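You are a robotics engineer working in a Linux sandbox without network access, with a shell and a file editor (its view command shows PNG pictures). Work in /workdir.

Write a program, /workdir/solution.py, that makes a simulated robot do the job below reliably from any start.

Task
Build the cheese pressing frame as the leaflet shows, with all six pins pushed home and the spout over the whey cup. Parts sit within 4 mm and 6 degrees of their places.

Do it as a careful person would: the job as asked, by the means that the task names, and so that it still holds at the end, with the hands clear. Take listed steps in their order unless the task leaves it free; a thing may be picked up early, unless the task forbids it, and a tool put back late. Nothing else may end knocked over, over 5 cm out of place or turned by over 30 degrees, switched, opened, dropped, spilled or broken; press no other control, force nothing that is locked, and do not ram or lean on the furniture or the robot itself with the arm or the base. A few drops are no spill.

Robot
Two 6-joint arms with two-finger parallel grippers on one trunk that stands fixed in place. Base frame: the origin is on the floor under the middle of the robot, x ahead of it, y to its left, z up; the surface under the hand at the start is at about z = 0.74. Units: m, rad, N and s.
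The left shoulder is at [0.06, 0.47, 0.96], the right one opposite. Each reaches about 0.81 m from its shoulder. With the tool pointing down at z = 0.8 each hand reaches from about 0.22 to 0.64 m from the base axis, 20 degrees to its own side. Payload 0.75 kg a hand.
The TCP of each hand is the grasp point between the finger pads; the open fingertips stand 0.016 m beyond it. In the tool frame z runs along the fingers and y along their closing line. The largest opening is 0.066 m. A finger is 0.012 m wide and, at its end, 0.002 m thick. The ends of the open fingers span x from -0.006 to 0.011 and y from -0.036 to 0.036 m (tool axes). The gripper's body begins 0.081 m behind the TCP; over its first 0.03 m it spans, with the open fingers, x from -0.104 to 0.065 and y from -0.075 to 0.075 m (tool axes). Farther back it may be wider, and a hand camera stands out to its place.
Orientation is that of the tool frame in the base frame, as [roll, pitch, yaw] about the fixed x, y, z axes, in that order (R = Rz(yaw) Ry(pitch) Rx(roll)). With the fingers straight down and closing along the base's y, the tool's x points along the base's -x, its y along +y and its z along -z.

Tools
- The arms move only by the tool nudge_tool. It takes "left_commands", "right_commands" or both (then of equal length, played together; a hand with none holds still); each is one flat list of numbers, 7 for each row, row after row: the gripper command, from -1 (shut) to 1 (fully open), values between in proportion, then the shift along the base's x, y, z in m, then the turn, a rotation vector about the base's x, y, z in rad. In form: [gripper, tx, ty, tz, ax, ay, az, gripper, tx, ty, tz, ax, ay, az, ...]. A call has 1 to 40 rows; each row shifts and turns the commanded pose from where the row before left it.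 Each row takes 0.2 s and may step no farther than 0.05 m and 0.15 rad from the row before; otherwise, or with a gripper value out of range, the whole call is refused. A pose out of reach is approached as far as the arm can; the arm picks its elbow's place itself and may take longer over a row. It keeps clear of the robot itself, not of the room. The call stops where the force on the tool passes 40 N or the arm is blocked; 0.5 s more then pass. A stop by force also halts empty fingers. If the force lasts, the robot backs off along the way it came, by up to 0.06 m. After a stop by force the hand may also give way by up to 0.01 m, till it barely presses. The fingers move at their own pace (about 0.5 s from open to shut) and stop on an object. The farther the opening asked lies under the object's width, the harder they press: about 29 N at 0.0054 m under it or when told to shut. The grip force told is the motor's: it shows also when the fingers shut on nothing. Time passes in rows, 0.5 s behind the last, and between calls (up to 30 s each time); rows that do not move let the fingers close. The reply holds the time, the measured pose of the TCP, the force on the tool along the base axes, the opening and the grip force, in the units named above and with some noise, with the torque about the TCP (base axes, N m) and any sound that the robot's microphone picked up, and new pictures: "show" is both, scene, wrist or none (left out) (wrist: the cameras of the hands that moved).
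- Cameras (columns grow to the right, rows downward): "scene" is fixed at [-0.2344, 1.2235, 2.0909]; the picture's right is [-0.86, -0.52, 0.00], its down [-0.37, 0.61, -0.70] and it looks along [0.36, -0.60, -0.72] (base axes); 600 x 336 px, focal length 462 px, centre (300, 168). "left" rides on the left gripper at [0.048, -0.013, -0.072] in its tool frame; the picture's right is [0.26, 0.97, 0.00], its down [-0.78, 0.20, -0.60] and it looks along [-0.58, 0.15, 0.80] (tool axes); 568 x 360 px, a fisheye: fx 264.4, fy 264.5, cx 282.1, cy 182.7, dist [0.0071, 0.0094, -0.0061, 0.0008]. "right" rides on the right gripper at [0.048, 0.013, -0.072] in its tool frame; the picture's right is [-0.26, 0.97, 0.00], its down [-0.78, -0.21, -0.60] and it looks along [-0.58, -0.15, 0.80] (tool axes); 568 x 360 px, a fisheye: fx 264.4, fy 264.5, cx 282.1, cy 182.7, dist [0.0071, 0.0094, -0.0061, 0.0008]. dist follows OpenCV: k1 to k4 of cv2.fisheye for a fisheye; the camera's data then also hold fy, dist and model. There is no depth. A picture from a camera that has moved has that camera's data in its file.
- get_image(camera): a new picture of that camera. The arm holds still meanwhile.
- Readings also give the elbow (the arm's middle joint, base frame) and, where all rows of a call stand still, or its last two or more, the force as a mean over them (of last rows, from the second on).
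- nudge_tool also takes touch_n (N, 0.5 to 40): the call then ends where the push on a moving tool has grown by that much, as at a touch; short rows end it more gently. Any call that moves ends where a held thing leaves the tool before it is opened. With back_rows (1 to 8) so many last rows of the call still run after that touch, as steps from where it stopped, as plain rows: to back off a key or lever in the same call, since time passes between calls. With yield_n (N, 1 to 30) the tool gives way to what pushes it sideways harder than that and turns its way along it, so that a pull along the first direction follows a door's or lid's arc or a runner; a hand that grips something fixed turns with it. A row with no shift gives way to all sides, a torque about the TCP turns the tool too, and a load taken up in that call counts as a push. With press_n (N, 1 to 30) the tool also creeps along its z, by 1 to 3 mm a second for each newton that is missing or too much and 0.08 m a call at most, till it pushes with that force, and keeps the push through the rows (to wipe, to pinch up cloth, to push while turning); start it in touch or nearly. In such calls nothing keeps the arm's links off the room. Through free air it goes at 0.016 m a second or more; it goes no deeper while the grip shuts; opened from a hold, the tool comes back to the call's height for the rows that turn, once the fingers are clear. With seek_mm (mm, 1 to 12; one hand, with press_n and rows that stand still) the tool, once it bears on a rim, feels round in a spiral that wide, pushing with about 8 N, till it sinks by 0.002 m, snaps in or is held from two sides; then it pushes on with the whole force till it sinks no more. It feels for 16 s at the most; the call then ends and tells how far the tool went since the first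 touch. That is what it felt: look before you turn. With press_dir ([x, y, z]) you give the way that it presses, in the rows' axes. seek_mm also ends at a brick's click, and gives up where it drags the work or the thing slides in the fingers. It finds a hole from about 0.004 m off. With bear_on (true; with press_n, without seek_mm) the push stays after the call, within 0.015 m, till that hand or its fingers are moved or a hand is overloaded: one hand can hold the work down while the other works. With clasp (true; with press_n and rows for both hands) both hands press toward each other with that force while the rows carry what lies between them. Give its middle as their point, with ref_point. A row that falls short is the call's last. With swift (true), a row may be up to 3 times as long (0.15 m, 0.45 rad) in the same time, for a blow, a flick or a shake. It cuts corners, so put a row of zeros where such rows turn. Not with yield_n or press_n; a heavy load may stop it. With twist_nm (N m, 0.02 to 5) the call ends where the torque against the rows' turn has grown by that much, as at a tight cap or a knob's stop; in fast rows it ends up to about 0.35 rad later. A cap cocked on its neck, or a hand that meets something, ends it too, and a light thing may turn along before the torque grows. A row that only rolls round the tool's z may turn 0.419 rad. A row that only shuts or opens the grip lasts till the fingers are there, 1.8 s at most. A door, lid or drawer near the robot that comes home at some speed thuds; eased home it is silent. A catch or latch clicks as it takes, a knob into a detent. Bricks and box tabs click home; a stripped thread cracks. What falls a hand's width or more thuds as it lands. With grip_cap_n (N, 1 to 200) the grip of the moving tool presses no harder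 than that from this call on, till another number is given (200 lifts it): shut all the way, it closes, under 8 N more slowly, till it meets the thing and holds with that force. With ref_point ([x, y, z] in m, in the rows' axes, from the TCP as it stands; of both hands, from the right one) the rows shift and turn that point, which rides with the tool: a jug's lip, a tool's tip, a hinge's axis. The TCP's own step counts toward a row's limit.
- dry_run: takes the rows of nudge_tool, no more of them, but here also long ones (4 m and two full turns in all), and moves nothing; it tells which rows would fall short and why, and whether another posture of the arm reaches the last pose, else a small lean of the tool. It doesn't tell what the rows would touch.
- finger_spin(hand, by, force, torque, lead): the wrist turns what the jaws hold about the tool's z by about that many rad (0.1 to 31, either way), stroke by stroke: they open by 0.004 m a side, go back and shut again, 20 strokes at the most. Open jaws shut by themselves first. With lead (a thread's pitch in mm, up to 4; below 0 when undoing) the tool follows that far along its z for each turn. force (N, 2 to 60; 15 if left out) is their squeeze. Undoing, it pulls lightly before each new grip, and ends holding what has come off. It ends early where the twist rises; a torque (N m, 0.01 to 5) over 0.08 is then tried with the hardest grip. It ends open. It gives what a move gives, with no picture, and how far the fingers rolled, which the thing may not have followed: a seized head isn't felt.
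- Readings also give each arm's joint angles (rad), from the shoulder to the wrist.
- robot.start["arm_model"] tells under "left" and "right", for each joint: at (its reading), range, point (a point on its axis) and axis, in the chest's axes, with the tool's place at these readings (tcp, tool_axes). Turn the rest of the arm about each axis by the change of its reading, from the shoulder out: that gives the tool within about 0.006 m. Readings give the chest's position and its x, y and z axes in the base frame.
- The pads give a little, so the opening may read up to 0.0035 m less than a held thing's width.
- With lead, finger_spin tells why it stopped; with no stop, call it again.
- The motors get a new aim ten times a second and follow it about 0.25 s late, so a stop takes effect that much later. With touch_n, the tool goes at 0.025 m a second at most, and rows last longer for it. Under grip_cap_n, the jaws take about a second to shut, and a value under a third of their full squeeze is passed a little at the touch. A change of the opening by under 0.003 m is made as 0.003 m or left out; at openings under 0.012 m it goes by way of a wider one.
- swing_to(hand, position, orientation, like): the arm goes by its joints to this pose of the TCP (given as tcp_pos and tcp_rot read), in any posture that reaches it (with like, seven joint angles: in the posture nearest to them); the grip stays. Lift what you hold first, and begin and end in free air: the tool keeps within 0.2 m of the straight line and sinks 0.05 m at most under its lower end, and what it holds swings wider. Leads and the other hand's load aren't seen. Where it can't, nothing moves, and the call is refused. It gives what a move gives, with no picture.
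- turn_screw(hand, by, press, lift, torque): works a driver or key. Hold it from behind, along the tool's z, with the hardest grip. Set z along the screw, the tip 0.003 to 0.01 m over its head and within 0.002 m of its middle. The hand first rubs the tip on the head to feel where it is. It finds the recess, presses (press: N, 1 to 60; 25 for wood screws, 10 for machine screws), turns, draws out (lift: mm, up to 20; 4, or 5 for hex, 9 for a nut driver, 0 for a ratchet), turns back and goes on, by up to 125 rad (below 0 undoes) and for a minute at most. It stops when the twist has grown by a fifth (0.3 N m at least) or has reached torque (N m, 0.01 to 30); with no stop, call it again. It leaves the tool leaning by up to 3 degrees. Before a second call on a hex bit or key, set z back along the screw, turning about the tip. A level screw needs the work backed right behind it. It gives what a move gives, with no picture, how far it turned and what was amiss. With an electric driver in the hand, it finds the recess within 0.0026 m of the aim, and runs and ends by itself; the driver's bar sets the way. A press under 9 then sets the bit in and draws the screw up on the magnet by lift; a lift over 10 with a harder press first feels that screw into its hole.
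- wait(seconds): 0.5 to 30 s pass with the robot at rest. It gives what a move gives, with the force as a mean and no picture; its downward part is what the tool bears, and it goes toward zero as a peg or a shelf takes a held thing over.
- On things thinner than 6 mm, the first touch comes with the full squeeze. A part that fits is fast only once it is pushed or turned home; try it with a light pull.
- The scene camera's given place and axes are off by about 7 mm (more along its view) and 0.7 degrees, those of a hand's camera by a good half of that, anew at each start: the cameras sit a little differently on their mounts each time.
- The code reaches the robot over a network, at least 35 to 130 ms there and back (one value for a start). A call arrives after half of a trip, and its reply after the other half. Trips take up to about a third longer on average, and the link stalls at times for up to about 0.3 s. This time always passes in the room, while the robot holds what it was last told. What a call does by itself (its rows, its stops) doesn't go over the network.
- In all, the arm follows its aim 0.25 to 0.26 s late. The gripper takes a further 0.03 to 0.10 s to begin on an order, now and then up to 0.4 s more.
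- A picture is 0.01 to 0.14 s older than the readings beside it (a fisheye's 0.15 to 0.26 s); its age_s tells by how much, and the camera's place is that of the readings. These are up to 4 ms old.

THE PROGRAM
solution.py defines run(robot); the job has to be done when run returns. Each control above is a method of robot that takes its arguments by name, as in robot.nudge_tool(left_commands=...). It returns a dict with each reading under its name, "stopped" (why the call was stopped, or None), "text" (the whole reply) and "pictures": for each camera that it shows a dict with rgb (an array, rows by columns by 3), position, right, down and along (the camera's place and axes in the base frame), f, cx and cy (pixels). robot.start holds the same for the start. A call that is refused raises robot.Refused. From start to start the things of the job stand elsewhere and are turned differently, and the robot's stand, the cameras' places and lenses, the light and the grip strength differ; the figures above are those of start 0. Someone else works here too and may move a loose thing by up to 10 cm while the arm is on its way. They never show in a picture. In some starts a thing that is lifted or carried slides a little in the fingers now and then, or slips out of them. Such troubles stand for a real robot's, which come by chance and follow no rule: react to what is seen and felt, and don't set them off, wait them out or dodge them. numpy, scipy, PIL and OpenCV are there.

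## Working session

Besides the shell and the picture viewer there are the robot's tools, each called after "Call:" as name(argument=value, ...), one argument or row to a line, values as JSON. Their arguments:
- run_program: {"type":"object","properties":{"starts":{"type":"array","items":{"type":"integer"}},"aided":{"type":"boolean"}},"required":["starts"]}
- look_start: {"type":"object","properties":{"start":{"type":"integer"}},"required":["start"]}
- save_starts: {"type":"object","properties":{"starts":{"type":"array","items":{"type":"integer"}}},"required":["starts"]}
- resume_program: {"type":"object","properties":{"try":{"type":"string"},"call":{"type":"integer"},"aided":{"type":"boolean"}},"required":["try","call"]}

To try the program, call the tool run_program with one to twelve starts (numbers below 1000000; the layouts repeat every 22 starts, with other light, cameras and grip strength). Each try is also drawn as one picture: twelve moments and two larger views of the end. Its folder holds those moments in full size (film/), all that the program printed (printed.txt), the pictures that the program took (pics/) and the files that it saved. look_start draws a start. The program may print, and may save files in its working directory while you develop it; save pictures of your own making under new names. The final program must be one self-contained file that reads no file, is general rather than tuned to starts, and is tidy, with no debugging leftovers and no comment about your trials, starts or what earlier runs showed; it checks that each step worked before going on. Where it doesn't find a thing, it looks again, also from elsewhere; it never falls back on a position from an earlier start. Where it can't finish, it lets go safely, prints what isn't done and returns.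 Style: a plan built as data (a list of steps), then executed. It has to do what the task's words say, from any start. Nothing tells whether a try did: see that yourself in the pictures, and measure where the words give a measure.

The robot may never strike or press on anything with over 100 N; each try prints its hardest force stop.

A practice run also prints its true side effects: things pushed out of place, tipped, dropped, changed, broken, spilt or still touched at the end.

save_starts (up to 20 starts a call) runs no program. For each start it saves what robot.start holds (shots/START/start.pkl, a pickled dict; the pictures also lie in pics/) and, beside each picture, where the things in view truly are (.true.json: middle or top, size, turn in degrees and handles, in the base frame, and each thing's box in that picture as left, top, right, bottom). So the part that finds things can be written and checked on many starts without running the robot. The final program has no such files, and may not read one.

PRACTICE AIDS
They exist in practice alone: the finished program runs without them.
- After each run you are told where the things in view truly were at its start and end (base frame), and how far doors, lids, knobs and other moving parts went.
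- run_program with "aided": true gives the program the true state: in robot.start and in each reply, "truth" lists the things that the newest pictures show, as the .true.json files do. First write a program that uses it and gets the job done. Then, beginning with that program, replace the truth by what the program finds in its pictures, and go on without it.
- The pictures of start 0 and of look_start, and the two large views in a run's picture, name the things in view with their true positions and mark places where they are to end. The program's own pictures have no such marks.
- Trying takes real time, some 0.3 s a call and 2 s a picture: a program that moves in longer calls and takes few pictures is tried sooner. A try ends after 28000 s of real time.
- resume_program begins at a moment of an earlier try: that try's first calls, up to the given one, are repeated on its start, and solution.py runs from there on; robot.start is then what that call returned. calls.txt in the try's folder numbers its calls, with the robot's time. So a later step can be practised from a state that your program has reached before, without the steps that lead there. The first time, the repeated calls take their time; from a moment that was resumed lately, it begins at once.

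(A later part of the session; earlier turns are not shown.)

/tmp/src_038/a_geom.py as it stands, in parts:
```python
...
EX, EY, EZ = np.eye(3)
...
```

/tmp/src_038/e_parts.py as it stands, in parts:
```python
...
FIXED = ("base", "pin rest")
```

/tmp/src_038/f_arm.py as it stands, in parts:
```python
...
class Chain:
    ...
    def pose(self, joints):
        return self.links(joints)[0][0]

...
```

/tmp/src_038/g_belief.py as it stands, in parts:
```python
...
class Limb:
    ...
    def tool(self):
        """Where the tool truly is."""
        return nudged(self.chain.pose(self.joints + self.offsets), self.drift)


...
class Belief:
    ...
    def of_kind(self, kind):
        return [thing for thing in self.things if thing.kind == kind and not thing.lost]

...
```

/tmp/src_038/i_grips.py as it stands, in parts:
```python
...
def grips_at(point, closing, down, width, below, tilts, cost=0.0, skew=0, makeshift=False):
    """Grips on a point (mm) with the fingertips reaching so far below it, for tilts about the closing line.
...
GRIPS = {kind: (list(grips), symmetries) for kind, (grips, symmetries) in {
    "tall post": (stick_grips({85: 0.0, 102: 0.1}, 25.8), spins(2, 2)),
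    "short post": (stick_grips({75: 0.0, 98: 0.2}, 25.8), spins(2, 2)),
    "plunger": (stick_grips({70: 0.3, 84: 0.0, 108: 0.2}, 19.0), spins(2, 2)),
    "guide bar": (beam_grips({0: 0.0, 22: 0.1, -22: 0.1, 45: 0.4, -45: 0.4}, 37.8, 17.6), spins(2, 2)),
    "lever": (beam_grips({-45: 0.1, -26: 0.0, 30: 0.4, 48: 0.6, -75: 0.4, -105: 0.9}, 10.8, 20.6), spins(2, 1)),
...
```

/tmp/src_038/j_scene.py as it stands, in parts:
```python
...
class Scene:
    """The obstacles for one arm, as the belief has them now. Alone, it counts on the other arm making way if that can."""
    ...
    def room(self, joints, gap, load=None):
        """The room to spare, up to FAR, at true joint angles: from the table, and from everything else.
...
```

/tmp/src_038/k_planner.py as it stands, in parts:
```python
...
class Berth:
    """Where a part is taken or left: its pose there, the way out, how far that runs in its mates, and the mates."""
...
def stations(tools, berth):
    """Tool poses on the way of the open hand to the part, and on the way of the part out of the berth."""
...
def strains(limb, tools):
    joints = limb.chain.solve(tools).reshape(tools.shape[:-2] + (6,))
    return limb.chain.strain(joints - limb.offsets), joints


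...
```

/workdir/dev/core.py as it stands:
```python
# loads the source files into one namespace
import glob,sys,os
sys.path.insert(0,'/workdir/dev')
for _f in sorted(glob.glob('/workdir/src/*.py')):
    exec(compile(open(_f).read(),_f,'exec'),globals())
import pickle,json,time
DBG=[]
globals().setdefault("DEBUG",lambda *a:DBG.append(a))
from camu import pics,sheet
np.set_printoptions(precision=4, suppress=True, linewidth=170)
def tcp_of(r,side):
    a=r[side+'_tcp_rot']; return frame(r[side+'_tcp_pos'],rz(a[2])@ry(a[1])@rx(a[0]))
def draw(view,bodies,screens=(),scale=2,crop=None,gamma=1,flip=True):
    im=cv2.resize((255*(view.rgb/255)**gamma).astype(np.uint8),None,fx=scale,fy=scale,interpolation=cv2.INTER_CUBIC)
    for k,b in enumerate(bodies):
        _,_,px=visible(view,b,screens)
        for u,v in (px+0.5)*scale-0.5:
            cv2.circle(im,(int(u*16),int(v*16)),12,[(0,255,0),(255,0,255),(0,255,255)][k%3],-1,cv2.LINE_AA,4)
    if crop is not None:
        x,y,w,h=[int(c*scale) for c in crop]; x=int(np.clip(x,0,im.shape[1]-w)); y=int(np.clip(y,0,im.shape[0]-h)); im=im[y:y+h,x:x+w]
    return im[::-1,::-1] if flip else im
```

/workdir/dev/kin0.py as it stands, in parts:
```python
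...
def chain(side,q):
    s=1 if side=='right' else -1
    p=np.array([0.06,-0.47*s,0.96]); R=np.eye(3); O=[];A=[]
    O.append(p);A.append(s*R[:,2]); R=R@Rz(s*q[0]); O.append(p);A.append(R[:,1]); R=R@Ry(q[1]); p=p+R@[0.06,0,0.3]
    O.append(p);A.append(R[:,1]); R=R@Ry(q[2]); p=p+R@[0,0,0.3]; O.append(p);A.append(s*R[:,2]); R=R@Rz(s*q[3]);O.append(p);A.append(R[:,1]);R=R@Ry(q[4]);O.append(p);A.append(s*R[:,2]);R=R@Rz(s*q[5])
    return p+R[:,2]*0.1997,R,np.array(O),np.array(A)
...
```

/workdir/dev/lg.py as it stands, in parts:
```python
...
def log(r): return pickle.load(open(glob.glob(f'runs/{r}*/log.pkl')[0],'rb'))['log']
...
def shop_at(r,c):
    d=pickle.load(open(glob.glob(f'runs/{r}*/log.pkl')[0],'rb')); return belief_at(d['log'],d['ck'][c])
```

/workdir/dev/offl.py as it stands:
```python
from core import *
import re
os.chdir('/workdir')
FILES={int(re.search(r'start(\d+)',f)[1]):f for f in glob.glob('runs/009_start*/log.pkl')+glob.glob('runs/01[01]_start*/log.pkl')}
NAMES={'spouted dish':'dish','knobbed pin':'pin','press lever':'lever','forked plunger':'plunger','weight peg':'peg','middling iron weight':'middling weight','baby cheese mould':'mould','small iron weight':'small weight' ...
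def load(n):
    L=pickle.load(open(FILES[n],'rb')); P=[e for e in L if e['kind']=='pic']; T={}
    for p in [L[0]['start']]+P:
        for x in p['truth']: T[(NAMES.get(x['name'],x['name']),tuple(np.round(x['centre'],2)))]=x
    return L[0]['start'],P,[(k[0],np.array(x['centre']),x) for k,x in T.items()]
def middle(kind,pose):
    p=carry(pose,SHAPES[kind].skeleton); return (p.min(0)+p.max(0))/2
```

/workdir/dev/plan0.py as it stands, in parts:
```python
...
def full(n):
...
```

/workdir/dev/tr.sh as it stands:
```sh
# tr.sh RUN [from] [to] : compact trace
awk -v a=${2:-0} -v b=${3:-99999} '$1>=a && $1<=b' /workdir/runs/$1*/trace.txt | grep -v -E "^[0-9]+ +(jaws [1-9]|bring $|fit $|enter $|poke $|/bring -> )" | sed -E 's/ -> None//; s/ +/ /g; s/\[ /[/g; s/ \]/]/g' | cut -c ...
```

View /workdir/runs/039_start48/film.png

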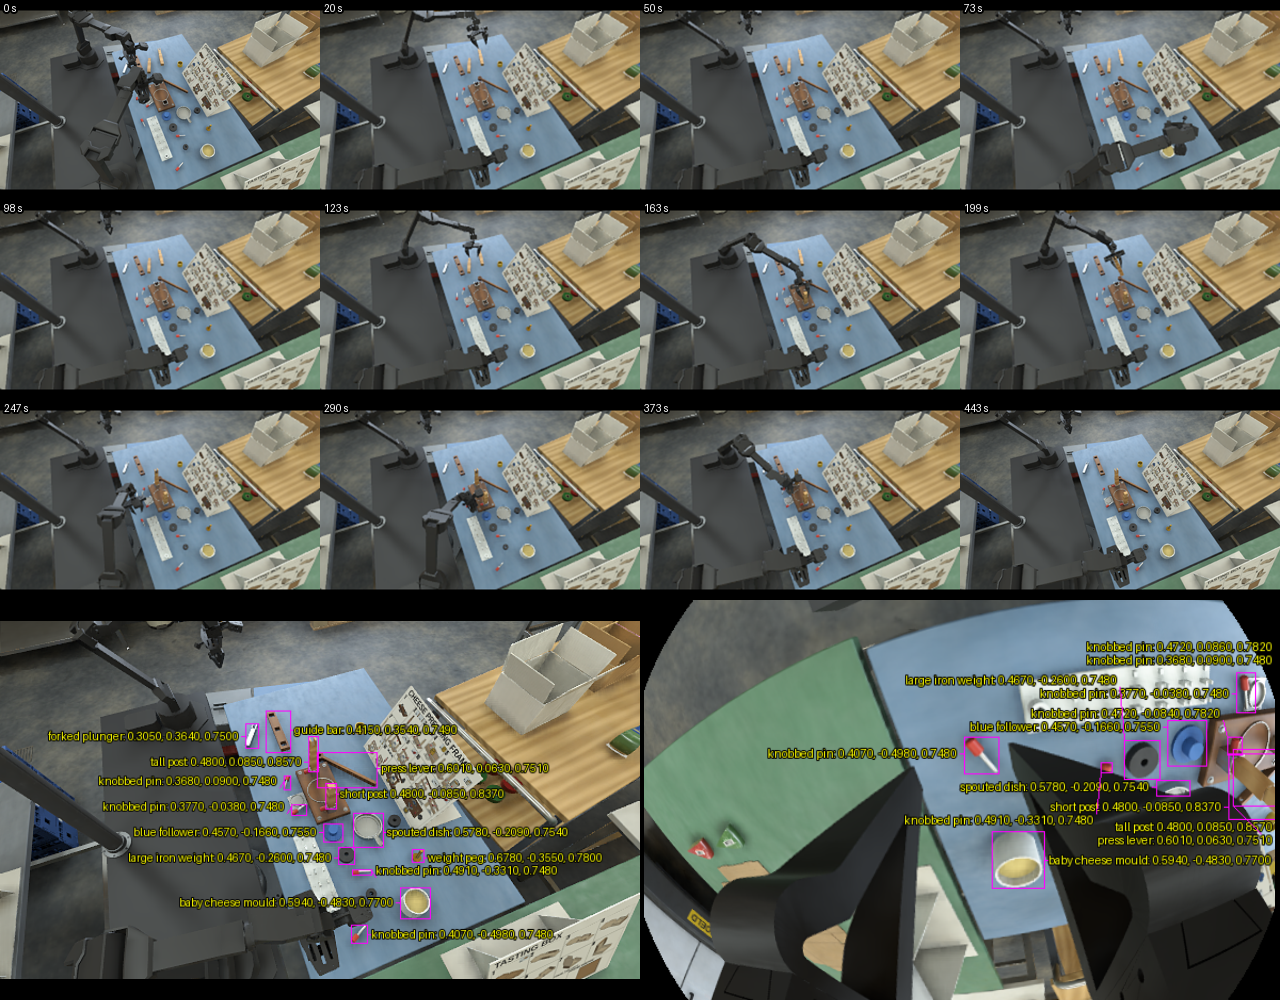

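```bash
cd /workdir; bash dev/tr.sh 039 0 41 | cut -c1-150; python dev/lg.py 039 8 10 12 14 c=2; sed -n 1,125p src/h_finder.py
```

```text
0 survey 
3 look l 0 NEW base dtool [0.1 -6.1 2.1]
5 look l 1 NEW pin NEW pin NEW pin dtool [1.5 0.5 -0.]
7 look l 4 NEW tall post NEW cup dtool [0.8 0.8 -1.2]
9 look l 5 NEW pin rest dtool [-0.1 0.5 -0.1]
11 look l 0 -pin rest NEW guide bar NEW plunger dtool [0.5 -0.5 -0.7]
13 look l 1 dtool [1.2 0.4 1.]
15 look l 4 dtool [0.1 0.1 -0.7]
17 look l 6 dtool [0.4 -0.1 0.4]
20 look r 0 dtool [4.5 -1.9 0.4]
22 look r 4 NEW dish NEW large weight NEW follower NEW pin dtool [0.2 -0.7 -1.3]
24 look r 8 NEW small weight dtool [0.4 -1.1 -0.2]
26 look r 8 NEW mould NEW middling weight NEW pin NEW peg dtool [0.2 -0.1 0.]
28 look r 5 dtool [0.5 -0.3 0.4]
30 look r 1 dtool [-0.2 0.3 0.1]
32 look r 10 NEW pin dtool [-0.2 -0.3 0.1]
34 look r 7 dtool [-0.3 -0.5 0.6]
37 look l 6 NEW short post dtool [0.7 0.5 -1.3]
39 look l 12 dtool [-0.6 -0.7 -0.1]
41 look l 11 NEW lever dtool [0.6 1.2 0.3]
41 ==== STEP short post call 41
41 next_move short post -> move short post 0.2 
41 take short post left c0.0+0.2 w26 gap46 z[0 87 -50] x[0 50 87] at[0 -8 99] True


# ---------------------------------------------------------------- finding things

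# Colours as warmth, greenness and lightness (logarithms; the table sets the white balance): means and spreads.
COLOURS = {
    "white": ((0.0, 0.01, 0.3), (0.14, 0.07, 0.45)), "brown": ((0.53, 0.025, -0.3), (0.24, 0.06, 0.55)),
    "pale": ((0.5, 0.1, 0.05), (0.24, 0.07, 0.3)), "cheese": ((0.4, 0.14, 0.15), (0.25, 0.1, 0.4)),
    "blue": ((-0.8, 0.0, -0.2), (0.24, 0.08, 0.42)), "yellow": ((0.88, 0.3, -0.4), (0.35, 0.14, 0.5)),
    "dark": ((-0.02, 0.01, -0.7), (0.14, 0.06, 0.35)), "red": ((0.87, -0.32, -0.25), (0.3, 0.14, 0.45)),
}
LYING = np.array([[0, 0, 1.0], [1, 0, 0], [0, 1, 0]])


def scattered(features, count):
    """Indices of rows that lie far apart."""
    chosen, apart = [], np.full(len(features), np.inf)
    for _ in range(min(count, len(features))):
        chosen.append(int(np.argmax(apart)))
        apart = np.minimum(apart, np.linalg.norm(features - features[chosen[-1]], axis=1))
    return chosen


class Kind:
    """How a kind of thing looks, and how it lies on the table."""

    def __init__(self, name, colour, sweep, rotation=np.eye(3), count=1, coloured=lambda x, y, z: True):
        """The sweep is the range of turns on the table, in degrees, that a search has to try."""
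        self.name, self.shape, self.colour, self.sweep, self.count = name, SHAPES[name], colour, sweep * DEG, count
        low, high = self.shape.skeleton.min(0), self.shape.skeleton.max(0)
        points = np.random.default_rng(0).uniform(low - 9 * MM, high + 9 * MM, (12000, 3))
        depth, painted = self.shape.distance(points), coloured(*points.T / MM)
        core, halo = points[painted & (depth < -1.2 * MM)], points[painted & (depth > 5 * MM) & (depth < 9 * MM)]
        self.core, self.halo = core[:40], halo[scattered(halo, 80)]
        turned = self.shape.skeleton @ rotation.T
        middle = (turned.min(0) + turned.max(0)) / 2
        self.resting = frame([-middle[0], -middle[1], -turned[:, 2].min()], rotation)

    def at(self, x, y, yaw):
        return frame([x, y, TABLE], rz(yaw)) @ self.resting

    def stencil(self):
        """Some of the level edges that show from above when it lies: their points and headings."""
        eye = carry(inverse(self.resting), [0.01, 0.02, 3.0])
        points, tangents = self.shape.edges(eye)
        keep = ~self.shape.hides(eye, points + self.resting[2, :3] * 0.6 * MM)
        points, tangents = carry(self.resting, points), tangents @ self.resting[:3, :3].T
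        keep &= (np.abs(tangents[:, 2]) < 0.4) & (points[:, 2] > 0.5 * MM) & (points[:, 2] < 0.07)
        points, headings = points[keep], np.arctan2(tangents[keep, 1], tangents[keep, 0])
        chosen = scattered(np.column_stack([points, 0.01 * np.cos(2 * headings), 0.01 * np.sin(2 * headings)]), 48)
        return points[chosen], headings[chosen]

    def yaws(self):
        reach = np.linalg.norm(self.stencil[0][:, :2], axis=1).max()
        count = max(1, int(self.sweep / min(0.006 / reach, 12 * DEG)))
        return (np.arange(count) / count - 0.5) * self.sweep

    def doubt(self, wide):
        """How far its pose may differ from a supposed one on the table. Pins and the peg may lie on other things."""
        height, tilt = {"pin": (6 * MM, 10 * DEG), "peg": (3 * MM, 0.5 * DEG)}.get(self.name, (0.3 * MM, 0.3 * DEG))
        return spread([wide, wide, height], [tilt, tilt, wide / MM * DEG])


KINDS = {kind.name: kind for kind in (
    Kind("base", "brown", 120, coloured=lambda x, y, z: (z < 18) & (x > -64)),
    Kind("pin rest", "white", 180), Kind("guide bar", "brown", 180), Kind("lever", "brown", 360),
    Kind("tall post", "pale", 360, LYING), Kind("short post", "pale", 360, LYING), Kind("plunger", "white", 360, LYING),
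    Kind("dish", "white", 360), Kind("mould", "cheese", 0, coloured=lambda x, y, z: (z > 34) & (np.hypot(x, y) < 18)),
    Kind("follower", "blue", 0), Kind("cup", "yellow", 0), Kind("peg", "yellow", 0), Kind("large weight", "dark", 0),
    Kind("middling weight", "dark", 0), Kind("small weight", "dark", 0),
    Kind("pin", "red", 360, count=6, coloured=lambda x, y, z: x < -2),
)}


class Overhead:
    """A view laid flat at a few levels, telling how near each cell is to an edge of each heading."""

    CELL, HEADINGS, BORDER = 3 * MM, 12, 56
    LEVELS = np.array([5, 11, 18, 27, 40, 58]) * MM

    def __init__(self, shot):
        self.shot, self.view = shot, shot.view
        centre = self.view.pose[:2, 3] + 0.3 * self.view.pose[:2, 2]
        self.xs, self.ys = (np.arange(max(c - 0.38, low), min(c + 0.38, high), self.CELL)
                            for c, low, high in zip(centre, (0.1, -0.75), (0.95, 0.8)))
        self.grid = np.stack(np.meshgrid(self.xs, self.ys, [TABLE], indexing="ij"), -1)[:, :, 0]
        self.pixels = [self.view.project(self.grid + EZ * level) for level in self.LEVELS]
        self.nearness, self.likeness = functools.cache(self._nearness), functools.cache(self._likeness)

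    def _nearness(self, level):
        view, pixels = self.view, self.pixels[level]
        along_x, along_y = np.gradient(pixels, axis=(0, 1))
        area = np.abs(along_x[..., 0] * along_y[..., 1] - along_x[..., 1] * along_y[..., 0])
        distances = view.lookup(view.chamfer().transpose(1, 2, 0), pixels)
        maps = []
        for angle in np.arange(self.HEADINGS) * np.pi / self.HEADINGS:
            tangent = np.cos(angle) * along_x + np.sin(angle) * along_y
            bins = np.rint(np.arctan2(tangent[..., :1], -tangent[..., 1:]) / np.pi * View.BINS).astype(int) % View.BINS
            width = np.maximum(0.8 * area / (np.linalg.norm(tangent, axis=-1) + 1e-9), 1.1)
            maps.append(np.exp(-0.5 * (np.take_along_axis(distances, bins, 2)[..., 0] / width) ** 2))
        maps = np.array(maps, np.float32)
        return np.pad((maps - 0.5 * maps.mean(0)) * view.shows(pixels), ((0, 0), (self.BORDER,) * 2, (self.BORDER,) * 2))

    def _likeness(self, level, colour):
        pixels = self.pixels[level]
        return np.pad((self.shot.likeness(pixels, colour) * self.view.shows(pixels)).astype(np.float32), self.BORDER)

    def propose(self, kind, count):
        """The best few poses for a kind of thing lying on the table."""
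        (points, headings), core = kind.stencil, carry(kind.resting, kind.core[:16])
        levels, core_levels = (np.abs(p[:, 2:] - self.LEVELS).argmin(1) for p in (points, core))
        rows, columns = self.grid.shape[:2]
        best, best_yaw = np.zeros((rows, columns), np.float32), np.zeros((rows, columns))
        for yaw in kind.yaws():
            cells, core_cells = (np.rint(p @ rz(yaw)[:2].T / self.CELL).astype(int) + self.BORDER for p in (points, core))
            bins = np.rint((headings + yaw) / np.pi * self.HEADINGS).astype(int) % self.HEADINGS
            edge = sum(self.nearness(level)[k, i:i + rows, j:j + columns] for level, k, (i, j) in zip(levels, bins, cells))
            fill = sum(self.likeness(level, kind.colour)[i:i + rows, j:j + columns] for level, (i, j) in zip(core_levels, core_cells))
            score = edge / len(points) * np.minimum(fill / len(core) / 0.4, 1)
            best_yaw[score > best] = yaw
            np.maximum(best, score, out=best)
        for _ in range(count):
            i, j = np.unravel_index(np.argmax(best), best.shape)
            if best[i, j] < 0.18:Traceback (most recent call last):
  File "/workdir/dev/lg.py", line 23, in <module>
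    ims=[overlay(L,c,float(o.get('s',2 if f else 1)),lines=l,focus=f,size=eval(o.get('w','240,180'))) for l in ((False,) if 'raw' in sys.argv else (False,True) if 'both' in sys.argv else (True,)) for c in C]
         ~~~~~~~^^^^^^^^^^^^^^^^^^^^^^^^^^^^^^^^^^^^^^^^^^^^^^^^^^^^^^^^^^^^^^^^^^^^^^^^^^^^^^^^^^^^^
  File "/workdir/dev/lg.py", line 9, in overlay
    s=snap(L,c); v=View(pic(L,c)); v.pose=s['camera']
  File "/workdir/dev/lg.py", line 7, in snap
    def snap(L,c): return next(e for e in L if e['kind']=='snap' and e['call']==c)
                          ~~~~^^^^^^^^^^^^^^^^^^^^^^^^^^^^^^^^^^^^^^^^^^^^^^^^^^^^
StopIteration
```

```bash
cd /workdir; python dev/lg.py 039 7 9 11 28 c=2;  sed -n '/^class Table/,/^class Thing/p' src/g_belief.py; sed -n '/^def rack_shape/,/^SHAPES/p' src/e_parts.py
```

```text
class Table:
    """A map of where the bare table top has been seen, and the fixtures that follow from it."""

    CELL = 5 * MM

    def __init__(self):
        self.xs, self.ys = np.arange(0.08, 1.1, self.CELL), np.arange(-0.9, 0.9, self.CELL)
        self.grid = np.stack(np.meshgrid(self.xs, self.ys, [TABLE], indexing="ij"), -1)[:, :, 0]
        self.seen, self.bare = (np.zeros(self.grid.shape[:2], bool) for _ in range(2))
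        self.fixtures, self.beyond = [Body(SHAPES["leaflet"], frame([0.58, 0, TABLE]))], []

    def place_fixtures(self, base):
        """The leaflet's stand is the gap in the table top behind the base."""
        evidence = np.where(self.bare, 1, -0.6 * self.seen).astype(np.float32)
        stand = np.ones((26, 92), np.float32)
        stand[4:, 4:-4] = -1
        scores = cv2.filter2D(evidence, -1, stand, anchor=(46, 4), borderType=cv2.BORDER_CONSTANT)
        offset = self.grid - base
        scores[(np.abs(offset[..., 0] - 0.24) > 0.1) | (np.abs(offset[..., 1]) > 0.22)] = -np.inf
        corner = self.grid[np.unravel_index(np.argmax(scores), scores.shape)]
        self.fixtures = [Body(SHAPES["leaflet"], frame(corner))]

    def top(self):
        """The cells of the table top: the hull of the largest bare patch."""
        solid = cv2.morphologyEx(self.bare.astype(np.uint8), cv2.MORPH_OPEN, np.ones((7, 7), np.uint8))
        patch = max(cv2.findContours(solid, cv2.RETR_EXTERNAL, cv2.CHAIN_APPROX_SIMPLE)[0], key=cv2.contourArea)
        return cv2.fillConvexPoly(np.zeros_like(solid), cv2.convexHull(patch), 1)

    def mark_edge(self):
        """Beyond the right end of the table stands a neighbour's work."""
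        ends = [self.ys[row.argmax()] for row in self.top()[(self.xs > 0.45) & (self.xs < 0.75)] if row.any()]
        self.beyond = [Body(SHAPES["neighbour"], frame([0.53, np.median(ends) - 0.02, TABLE]))]

    def cells(self, points):
        index = np.rint((points[..., :2] - self.grid[0, 0, :2]) / self.CELL).astype(int)
        return np.clip(index[..., 0], 0, len(self.xs) - 1), np.clip(index[..., 1], 0, len(self.ys) - 1)


class Belief:
    """An extended Kalman filter over the errors of both arms and the poses of all things."""

    FLOOR = spread(0.15 * MM, 0.15 * DEG)

    def __init__(self, start):
        self.cov = np.zeros((0, 0))
        self.limbs = {side: Limb(side, start, self._claim) for side in SIDES}
        self.things, self.hints, self.table = [], [], Table()
        self.rng = np.random.default_rng(0)

    def _claim(self, cov):
        size = len(self.cov)
        self.cov = np.pad(self.cov, (0, 6))
        self.cov[size:, size:] = cov
        return slice(size, size + 6)

    def add(self, kind, pose, cov):
        """Enters a thing that has been found. It takes the place of the nearest lost one of its kind."""
        lost = [thing for thing in self.things if thing.kind == kind and thing.lost]
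        if not lost:
            self.things.append(Thing(kind, pose, self._claim(cov)))
            return self.things[-1]
        thing = min(lost, key=lambda thing: np.linalg.norm(thing.pose[:3, 3] - pose[:3, 3]))
        thing.lost = False
        self.restate(thing, pose, np.zeros((6, len(self.cov))), cov)
        return thing

    def of_kind(self, kind):
        return [thing for thing in self.things if thing.kind == kind and not thing.lost]

    def missing(self, kind):
        return KINDS[kind].count - len(self.of_kind(kind))

    def occupied(self, kind, pose, others=()):
        """Whether a thing at this pose would lie deep in a known one."""
        core = carry(pose, KINDS[kind].core)
        bodies = [Body(thing.shape, self.pose(thing)) for thing in self.things
                  if not thing.lost and not (thing.kind in FIXED and kind in ("pin", "peg"))]
        for body in bodies + self.table.fixtures + list(others):
            distances = body.shape.distance(carry(inverse(body.pose), core))
            if (distances < 0).mean() > 0.25 or distances.min() < -6 * MM:
                return True
        return False

    def pose(self, thing):
        return self.limbs[thing.holder].tool() @ thing.pose if thing.holder else thing.pose

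    def camera(self, side):
        return self.limbs[side].tool() @ self.limbs[side].mount

    def hand_bodies(self, side):
        limb = self.limbs[side]
        return [Body(finger_shape(limb.gap), limb.tool()), Body(PALM, limb.tool())]

    # Slopes tell how a pose (as a step in the base frame) depends on the whole state.

    def tool_slopes(self, side, point=None):
        limb = self.limbs[side]
        slopes = np.zeros((6, len(self.cov)))
        slopes[:, limb.slots[0]], slopes[:, limb.slots[1]] = limb.chain.jacobian(limb.joints + limb.offsets), np.eye(6)
        return slopes if point is None else leverage(limb.tool()[:3, 3], point) @ slopes

    def camera_slopes(self, side, point):
        limb, slopes = self.limbs[side], self.tool_slopes(side, point)
        slopes[:, limb.slots[2]] = leverage(self.camera(side)[:3, 3], point) @ both(limb.tool()[:3, :3])
        return slopes

    def slopes(self, thing, point=None):
        origin = self.pose(thing)[:3, 3]
        slopes = self.tool_slopes(thing.holder, origin) if thing.holder else np.zeros((6, len(self.cov)))
        slopes[:, thing.slot] = both(self.limbs[thing.holder].tool()[:3, :3]) if thing.holder else np.eye(6)
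        return slopes if point is None else leverage(origin, point) @ slopes

    def doubt(self, slopes):
        return slopes @ self.cov @ slopes.T + spread(0.02 * MM, 0.02 * DEG)

    def absorb(self, slopes, information, pull, floor=FLOOR):
        """Takes in a measurement of the step that the slopes describe, trusting it no better than the floor."""
        damping = np.linalg.inv(np.eye(6) + information @ floor)
        information, pull = damping @ information, damping @ pull
        link = self.cov @ slopes.T
        gain = link @ np.linalg.inv(np.eye(6) + information @ slopes @ link)
        change = gain @ pull
        self.cov = self.cov - gain @ information @ link.T
        self.cov = (self.cov + self.cov.T) / 2
        for limb in self.limbs.values():
            limb.offsets = limb.offsets + change[limb.slots[0]]
            limb.drift = limb.drift + change[limb.slots[1]]
            limb.mount = nudged(limb.mount, change[limb.slots[2]])
        for thing in self.things:
            thing.pose = nudged(thing.pose, change[thing.slot])

    def restate(self, thing, pose, slopes, cov):
        """Gives a thing a new pose that hangs on the state by the slopes, with some doubt of its own."""
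        rows = slopes @ self.cov
        self.cov[thing.slot, :], self.cov[:, thing.slot] = rows, rows.T
        self.cov[thing.slot, thing.slot] = rows @ slopes.T + cov
        thing.pose = pose

    def loosen(self, thing, cov):
        """Adds doubt, given in the base frame, to a thing's pose."""
        axes = both(self.limbs[thing.holder].tool()[:3, :3]) if thing.holder else np.eye(6)
        self.cov[thing.slot, thing.slot] += axes.T @ cov @ axes

    def attach(self, thing, side, grip):
        """The jaws have shut on a thing: they centre it and line it up with their pads."""
        tool = self.limbs[side].tool()
        slopes = both(tool[:3, :3].T) @ (self.slopes(thing) - self.tool_slopes(side, thing.pose[:3, 3]))
        pose, nominal = inverse(tool) @ thing.pose, inverse(grip.tool)
        back = leverage(grip.pad, pose[:3, 3])
        shaken = spread(np.array([0.5, 3, 0.5]) * MM, np.array([12 if grip.makeshift else 4, 1.2, 4]) * DEG)
        self.restate(thing, pose, slopes, back @ shaken @ back.T)
        thing.holder, thing.grip, thing.fitted = side, grip, False
        slopes = np.zeros((6, len(self.cov)))
        slopes[:, thing.slot] = np.linalg.inv(back)
        firm = (0 if grip.makeshift else 1) / ((4 if thing.kind == "dish" else 1.2) * DEG) ** 2
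        information = np.diag([0, 1 / (0.5 * MM) ** 2, 0, firm, 0, firm])
        self.absorb(slopes, information, information @ slopes[:, thing.slot] @ step_to(pose, nominal))

    def detach(self, thing, cov):
        pose, slopes = self.pose(thing), self.slopes(thing)
        thing.holder = None
        self.restate(thing, pose, slopes, cov)

    def tie(self, thing, mate, pose, cov):
        """Takes a thing to be at a pose that hangs on a mate, give or take the covariance."""
        self.restate(thing, pose, self.slopes(mate, pose[:3, 3]), cov)

    def lay_pins(self):
        """A pin's roll does not show, so it is taken to lie level; and no pin lies in the table."""
        for pin in self.of_kind("pin"):
            if not (pin.holder or pin.fitted) and abs(pin.pose[2, 0]) < 0.9:
                beside = unit(np.cross(EZ, pin.pose[:3, 0]))
                pin.pose = frame(pin.pose[:3, 3], np.column_stack([pin.pose[:3, 0], beside, np.cross(pin.pose[:3, 0], beside)]))
                points = carry(pin.pose, pin.shape.skeleton)
                lowest = points[np.argmin(points[:, 2])]
                if lowest[2] < TABLE - 0.3 * MM:
                    information = np.diag([0, 0, 1 / (0.5 * MM) ** 2, 0, 0, 0])
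                    self.absorb(self.slopes(pin, lowest), information, information[2] * (TABLE - lowest[2]))

    def held(self, side):
        return next((thing for thing in self.things if thing.holder == side), None)

    def move(self, side, joints, jolt=0.0):
        """New joint readings: the farther the arm has gone, the more of its drift is new."""
        limb = self.limbs[side]
        keep = np.exp(-np.linalg.norm(joints - limb.joints) / 0.5 - jolt)
        limb.joints, limb.drift, slot = joints, limb.drift * keep, limb.slots[1]
        self.cov[slot, :] *= keep
        self.cov[:, slot] *= keep
        self.cov[slot, slot] += (1 - keep ** 2) * limb.DRIFT

    def read(self, reply):
        for side, limb in self.limbs.items():
            joints, limb.gap = limb.read(reply)
            self.move(side, joints)
def rack_shape():
    shape = Shape(3)
    shape.box(34.9, 150.4, 0, 6)
    shape.disc(6, 29.5, 11, 6, y=-131.2, ends=(False, True))
    for y in 134.2 - 43.3 * np.arange(6):
        for x, half_y, top in ((22.2, 7, 27), (-7, 7, 27), (-26, 3, 16)):
            shape.solid(2.5, half_y, 6, top, x, y)
    return shape


def leaflet_shape():
    shape = Shape(6)
    corners = [(0, 210, 3), (0, -210, 3), (148, -210, 260), (148, 210, 260)]
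    for k in range(4):
        shape.line(corners[k - 1], corners[k])
    shape.hull([(x + 1, y, z) for x, y, z in corners] + [(185, 210, 0), (185, -210, 0)])
    return shape


def robot_shape():
    """What an arm keeps clear of, seen from its shoulder: its pillar, and the beam that carries both arms."""
    shape = Shape(50)
    shape.disc(-220, 40, 95)
    shape.box(102, 125, -300, -50)
    shape.box(128, 1000, -300, -117)
    return shape


def block_shape(half_x, half_y, top, x, y):
    shape = Shape(20)
    shape.box(half_x, half_y, 0, top, x=x, y=y)
    return shape


SHAPES = {
```

View /workdir/v/a.png

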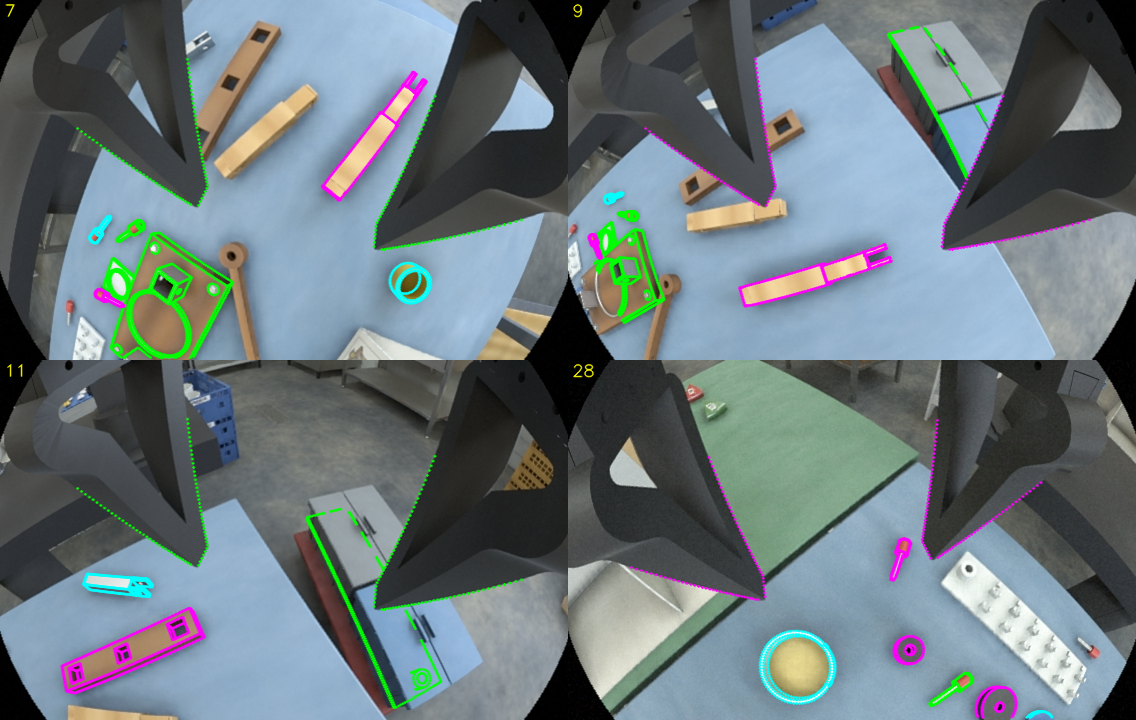

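```bash
cd /workdir; cat /tmp/plan1.txt; cat > /tmp/c.py <<'E'
import sys; sys.path.insert(0,'/workdir/dev')
from lg import *
s=shop_at('039',204); b=s.belief
np.set_printoptions(precision=3,suppress=True,linewidth=200)
t=b.of_kind('cup')[0]; print(b.table.fixtures[0].pose[:3,3]); sc=Scene(b,'left',(t,),True); l=b.limbs['left']
for g in grips_at((0,0,20),EX,-EZ,43.4,10,{37:0,43:0,50:0,57:0,62:0}):
    poses,op=stations(t.pose@GRIPS['cup'][1]@g.tool,Berth(t.pose)); st,J=strains(l,poses); k=st.max(1).argmin()
    tb,rest=sc.room(J[k],0.06); print(np.degrees(np.arccos(-g.tool[2,2])).round(),g.tool[2,0].round(2),st[k],(tb.min()*1e3).round(1),(rest.min()*1e3).round(1))
for n in range(22,42):
    import pickle
    from plan0 import full
    B=full(n); print(n,[(t.kind,t.pose[:2,3].round(2).tolist(),round(min(np.linalg.norm(t.pose[:2,3]-l.chain.shoulder[:2]) for l in B.limbs.values()),3)) for t in B.things if t.kind not in FIXED and min(np.linalg.norm(t.pose[:2,3]-l.chain.shoulder[:2]) for l in B.limbs.values())>0.69])
E
OMP_NUM_THREADS=1 python /tmp/c.py; cat dev/plan0.py | head -20
```

```text
24 shL0.9 taL0.0 piR1.1 piR>2.1 piL0.4 cuL0.4 diR>5.7 diR>5.6 diR>5.7 peL>5.7 diL>3.9 the dish could not be fitted 104
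40 shL0.2 taL1.2 piR0.4 piL0.8 piL>2.7 cuL0.4 diR>5.5 diR>3.4 diL1.0 moR>1.8 moL0.0 foL0.5 guL0.0 piL0.1 piL2.1 plL0.4 piR>5.8 piR>3.4 leL>3.1 leR1.2 (y-84,z0.7,x0.7) piL1.2 piR0.3 peL0.1 laR0.2 miR0.9 smR0.9 413
41 shL0.2 taL0.8 piR0.1 piL1.5 cuL0.4 diR>6.3 diL>5.3 diL0.5 moR>1.8 moL0.0 foL0.5 guL0.0 piR0.3 piL1.9 plL0.4 piR>3.2 leL>3.2 leR1.3 (y-113,z0.6,x0.8) piL0.2 piR2.6 peR0.1 laR0.2 miR0.9 smR0.9 194
[ 0.725 -0.065  0.74 ]
37.0 0.6 [inf inf inf inf inf inf inf] 17.8 23.1
37.0 -0.6 [inf inf inf inf inf inf inf] 16.7 30.0
43.0 0.68 [inf inf inf inf inf inf inf] 21.5 7.8
43.0 -0.68 [inf inf inf inf inf inf inf] 20.3 30.0
50.0 0.77 [1.494 0.936 0.8   0.937 1.218 0.986 0.795] -7.5 30.0
50.0 -0.77 [inf inf inf inf inf inf inf] 25.2 25.6
57.0 0.84 [inf inf inf inf inf inf inf] -5.7 -12.4
57.0 -0.84 [inf inf inf inf inf inf inf] 22.2 15.5
62.0 0.88 [inf inf inf inf inf inf inf] -16.7 -12.1
62.0 -0.88 [inf inf inf inf inf inf inf] 18.0 9.9
22 []
23 [('mould', [0.78, -0.26], np.float64(0.754))]
24 []
25 []
26 [('cup', [0.72, 0.2], np.float64(0.717)), ('lever', [0.62, 0.03], np.float64(0.71))]
27 []
28 [('lever', [0.63, 0.08], np.float64(0.69)), ('mould', [0.75, -0.25], np.float64(0.725))]
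29 []
30 []
31 []
32 []
33 []
34 []
35 []
36 []
37 []
38 [('large weight', [0.68, -0.1], np.float64(0.72))]
39 []
40 []
41 []
from offl import *
def full(n):
    b,T=pickle.load(open(f'dev/bel{n}.pkl','rb')); b.table.beyond=[]; b.table.mark_edge()
    off=[(t.kind,min((middle(t.kind,t.pose)-x[1] for x in T if x[0]==t.kind),key=np.linalg.norm)) for t in b.things if any(x[0]==t.kind for x in T)]
    m=np.median([o for k,o in off],0)
    for k,c,x in T:
        if k in KINDS and b.missing(k) and all(np.linalg.norm(middle(k,t.pose)-c-m)>0.02 for t in b.of_kind(k)):
            yaw=np.radians(x['yaw']+90*(x['tilt']!=90))
            b.add(k,KINDS[k].at(*(c+m)[:2],yaw),spread(MM,DEG))
    for t in b.of_kind('pin'):
        t.pose[2,3]-=min(0,carry(t.pose,t.shape.skeleton)[:,2].min()-TABLE)
    return b
SEATS=[('short post',(0,-85,18.4),EZ,37),('tall post',(0,85,18.4),EZ,37),('pin',(-16.5,-85,40),-EX,40),('pin',(-16.5,85,40),-EX,40),('cup',(-96.7,0,1),EZ,6),('dish',(0,0,18.4),EZ,6),('mould',(0,0,22.4),EZ,16),('follower',(0,0,64.3),EZ,18),('guide bar',(0,0,133.2),EZ,80),('pin',(-10.6,-85,160.6),-EX,40),('pin',(-10.6,85,160.6),-EX,40),('plunger',(0,0,94.3),EZ,57),('lever',(0,0,187.5),EZ,26),('pin',(-10.6,85,199),-EX,40),('pin',(-9.7,0,198.3),-EX,40),('peg',(0,-150.2,193),EZ,15),('large weight',(0,-150.2,212),EZ,62),('middling weight',(0,-150.2,228),EZ,46),('small weight',(0,-150.2,244),EZ,30)]
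def tilt(g): return round(float(np.degrees(np.arccos(abs(g.tool[2,2])))))
if __name__=='__main__':
  for n in map(int,sys.argv[1:]):
    b=full(n); base=b.of_kind('base')[0]; out=[]; t0=time.time()
    for kind,at,way,depth in SEATS:
        things=[t for t in b.of_kind(kind) if not t.fitted]
        if not things: out.append(kind[:2]+'?'); continue
```

```bash
cd /workdir; python - <<'E'
import sys; sys.path.insert(0,'/workdir/dev')
from lg import *
from plan0 import full
B=full(26); b=shop_at('039',41).belief
for t in B.things:
    o=min((x for x in b.things if x.kind==t.kind),key=lambda x:np.linalg.norm(x.pose[:3,3]-t.pose[:3,3])); print(t.kind,(t.pose[:2,3]*1e3).round().tolist(),((o.pose[:2,3]-t.pose[:2,3])*1e3).round().tolist(),end='; ')
E
grep -c . start0/pics/000_scene.json; cat src/c_hand.py
```

```text
guide bar [412.0, 340.0] [10.0, 11.0]; short post [462.0, 237.0] [12.0, 3.0]; pin [369.0, -43.0] [4.0, -1.0]; pin [360.0, 87.0] [18.0, 8.0]; base [478.0, -3.0] [6.0, -1.0]; pin rest [355.0, -288.0] [146.0, 966.0]; follower [457.0, -168.0] [3.0, -2.0]; pin [289.0, -148.0] [2.0, -1.0]; large weight [467.0, -262.0] [2.0, -2.0]; pin [293.0, 45.0] [20.0, 5.0]; pin [483.0, -330.0] [1.0, -2.0]; plunger [269.0, 307.0] [11.0, 3.0]; pin [346.0, -48.0] [26.0, 5.0]; tall post [592.0, 257.0] [15.0, 21.0]; cup [724.0, 200.0] [22.0, 25.0]; small weight [489.0, -410.0] [1.0, -2.0]; peg [679.0, -356.0] [1.0, -4.0]; mould [596.0, -485.0] [-1.0, -3.0]; dish [576.0, -192.0] [3.0, -3.0]; lever [619.0, 33.0] [6.0, -1.0]; middling weight [673.0, -209.0] [5.0, -1.0]; 1


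# ---------------------------------------------------------------- the hand

@functools.lru_cache(maxsize=64)
def _finger_shape(half_gap):
    shape = Shape(1.5)
    for sign in (1, -1):
        def at(x, y, z):
            return x, sign * (half_gap + y), z

        shape.line(at(-1.6, 0, 16), at(-18.3, 4.55, -31))
        shape.line(at(-1.6, 0, 16), at(8.1, 0, 16))
        shape.line(at(8.1, 2.5, 16), at(17.8, 22.3, -31))
        tip = [at(x, y, 16) for x in (-1.6, 8.1) for y in (0, 2.5)]
        neck = [at(x, y, -42) for x in (-22.2, 20.3) for y in (5.6, 26.9)]
        back = [at(x, y, z) for x, z in ((-29, -50), (-29, -58), (-21, -81), (21, -81)) for y in (6, 28)]
        shape.hull(tip + neck)
        shape.hull(neck + back)
        shape.tube(at(16, 5.8, -52.5), at(16, 29, -52.5), 12.5, ends=(False, False), sides=False)
    return shape


def finger_shape(gap):
    """Both fingers in the tool's frame."""
    return _finger_shape(round(gap / MM * 5) / 10)


def palm_shape():
    """The gripper's body, its camera and its bracket in the tool's frame."""
    shape = Shape()
    shape.solid(24, 75, -105, -78)
    shape.solid(14, 32, -95, -66, x=53)
    shape.solid(45, 30, -150, -95, x=20)
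    shape.hull([(x, y, z) for x, z in ((-40, -95), (-113, -100), (-127, -120), (-110, -148), (-40, -148)) for y in (-27, 27)])
    shape.solid(35, 31, -232, -105, x=-5)
    return shape


PALM = palm_shape()
```

```bash
cd /workdir; python - <<'E'
import sys; sys.path.insert(0,'/workdir/dev')
from lg import *
b,T=pickle.load(open('dev/bel26.pkl','rb')); print([(k,np.round(c[:2],3).tolist()) for k,c,x in T])
L=log('039')
for e in L:
    if e['kind']=='snap':
        for k,p,s,h in e['things']:
            if k=='cup' and s is not None: print(e['call'],s,(p[:3,3]*1e3).round(),end=';')
print([(t.kind,t.sightings) for t in b.things])
E
```

```text
[('tall post', [0.622, 0.377]), ('short post', [0.496, 0.315]), ('dish', [0.578, -0.209]), ('mould', [0.594, -0.483]), ('follower', [0.457, -0.167]), ('guide bar', [0.416, 0.354]), ('plunger', [0.305, 0.364]), ('lever', [0.601, 0.063]), ('peg', [0.678, -0.355]), ('pin', [0.368, 0.089]), ('pin', [0.312, 0.061]), ('pin', [0.49, -0.331]), ('pin', [0.377, -0.038]), ('pin', [0.29, -0.156]), ('pin', [0.407, -0.498]), ('large weight', [0.467, -0.26]), ('middling weight', [0.675, -0.205])]
37 True [745. 225. 740.];44 True [747. 225. 740.];47 True [747. 225. 740.];53 True [747. 225. 740.];137 True [747. 225. 740.];204 True [747. 225. 740.];[('guide bar', 6), ('short post', 3), ('pin', 3), ('pin', 3), ('base', 5), ('pin rest', 5), ('follower', 5), ('pin', 2), ('large weight', 5), ('pin', 2), ('pin', 4), ('plunger', 4), ('pin', 1), ('tall post', 4), ('cup', 1), ('small weight', 3), ('peg', 3), ('mould', 2), ('dish', 1)]
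```

```bash
cd /workdir; cat /tmp/plan1.txt | cut -c1-260 | tail -n +4; cat > /tmp/c.py <<'E'
import sys; sys.path.insert(0,'/workdir/dev')
from lg import *
s=shop_at('039',204); b=s.belief
np.set_printoptions(precision=2,suppress=True,linewidth=200)
t=b.of_kind('cup')[0]; sc=Scene(b,'left',(t,),True); l=b.limbs['left']; print(l.offsets)
for g in grips_at((0,0,20),EX,-EZ,43.4,10,{43:0,46:0,50:0}):
    poses,op=stations(t.pose@GRIPS['cup'][1]@g.tool,Berth(t.pose)); st,J=strains(l,poses); ks=np.argsort(-J[:,0,2])[:3]
    print(np.degrees(np.arccos(-g.tool[2,2])).round(),g.tool[2,0].round(2))
    for k in ks: print('   ',J[k,0]-l.offsets,J[k,3]-l.offsets,st[k].max().round(1),[(x.min()*1e3).round(1).item() for x in sc.room(J[k],0.06)])
E
OMP_NUM_THREADS=1 python /tmp/c.py; python - <<'E'
import pickle,glob
d=pickle.load(open(glob.glob('/workdir/shots/*/start.pkl')[0],'rb')); print([j['range'] for j in d['arm_model']['left']['joints']] if 'joints' in d['arm_model']['left'] else d['arm_model']['left'].keys())
E
```

```text
22 shL0.2 taL1.1 piR1.1 piL1.0 cuL0.4 diR>3.3 diL0.9 moR>1.7 moL0.0 foL0.7 guL0.0 piR1.1 piL2.0 plL0.6 piR>2.0 leL>7.2 leL4.2 tip leR1.9 (y-114,z0.7,x0.7) piL0.2 piR2.4 peR0.3 laR0.4 miL1.1 smR1.1 162
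[-0.    0.   -0.01  0.03 -0.03 -0.02]
43.0 0.68
    [ 0.37  1.23  0.68 -0.22  0.53 -2.86] [ 0.38  0.94  1.1  -0.3   0.4  -2.76] inf [9.5, 30.0]
    [0.31 1.23 0.66 0.23 0.55 2.79] [0.29 0.95 1.09 0.34 0.42 2.67] inf [9.4, 30.0]
    [ 0.43  1.32  0.48 -0.51  0.73 -2.4 ] [ 0.47  1.    0.98 -0.67  0.6  -2.2 ] inf [9.5, 23.1]
43.0 -0.68
    [ 0.37  1.25  0.61 -0.21  0.57  0.27] [ 0.38  0.95  1.06 -0.29  0.42  0.36] inf [9.4, 30.0]
    [ 0.31  1.26  0.59  0.21  0.59 -0.33] [ 0.3   0.96  1.05  0.32  0.45 -0.45] inf [9.4, 30.0]
    [ 0.43  1.37  0.37 -0.48  0.79  0.7 ] [ 0.46  1.01  0.94 -0.64  0.62  0.91] inf [9.4, 22.7]
46.0 0.72
    [ 0.37  1.2   0.76 -0.28  0.43 -2.79] [ 0.39  0.93  1.17 -0.43  0.3  -2.63] inf [3.7, 30.0]
    [0.31 1.2  0.75 0.31 0.45 2.71] [0.29 0.93 1.15 0.49 0.33 2.51] inf [3.8, 30.0]
    [ 0.44  1.28  0.6  -0.63  0.63 -2.28] [ 0.47  0.99  1.05 -0.82  0.53 -2.04] inf [3.6, 19.9]
46.0 -0.72
    [ 0.37  1.21  0.71 -0.26  0.46  0.33] [ 0.38  0.93  1.14 -0.4   0.32  0.47] inf [9.4, 30.0]
    [ 0.31  1.22  0.7   0.29  0.48 -0.4 ] [ 0.29  0.94  1.12  0.45  0.35 -0.59] inf [9.4, 30.0]
    [ 0.44  1.3   0.54 -0.59  0.67  0.82] [ 0.47  0.99  1.01 -0.78  0.55  1.06] inf [9.4, 22.9]
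50.0 0.77
    [ 0.38  1.18  0.85 -0.43  0.3  -2.65] [ 0.39  0.92  1.24 -0.81  0.19 -2.25] inf [-7.6, 30.0]
    [0.3  1.18 0.83 0.49 0.33 2.53] [0.29 0.92 1.23 0.88 0.23 2.12] 1.5 [-7.5, 30.0]
    [ 0.45  1.24  0.7  -0.81  0.54 -2.1 ] [ 0.48  0.98  1.12 -1.06  0.47 -1.79] inf [-7.7, 16.1]
50.0 -0.77
    [ 0.38  1.18  0.81 -0.39  0.33  0.45] [ 0.39  0.92  1.22 -0.72  0.21  0.8 ] inf [9.4, 30.0]
    [ 0.3   1.19  0.8   0.45  0.36 -0.56] [ 0.29  0.93  1.21  0.8   0.25 -0.93] inf [9.4, 30.0]
    [ 0.44  1.26  0.66 -0.77  0.56  1.  ] [ 0.48  0.98  1.1  -1.02  0.48  1.3 ] inf [9.4, 24.3]
dict_keys(['at', 'range', 'point', 'axis', 'slides', 'tcp', 'tool_axes'])
```

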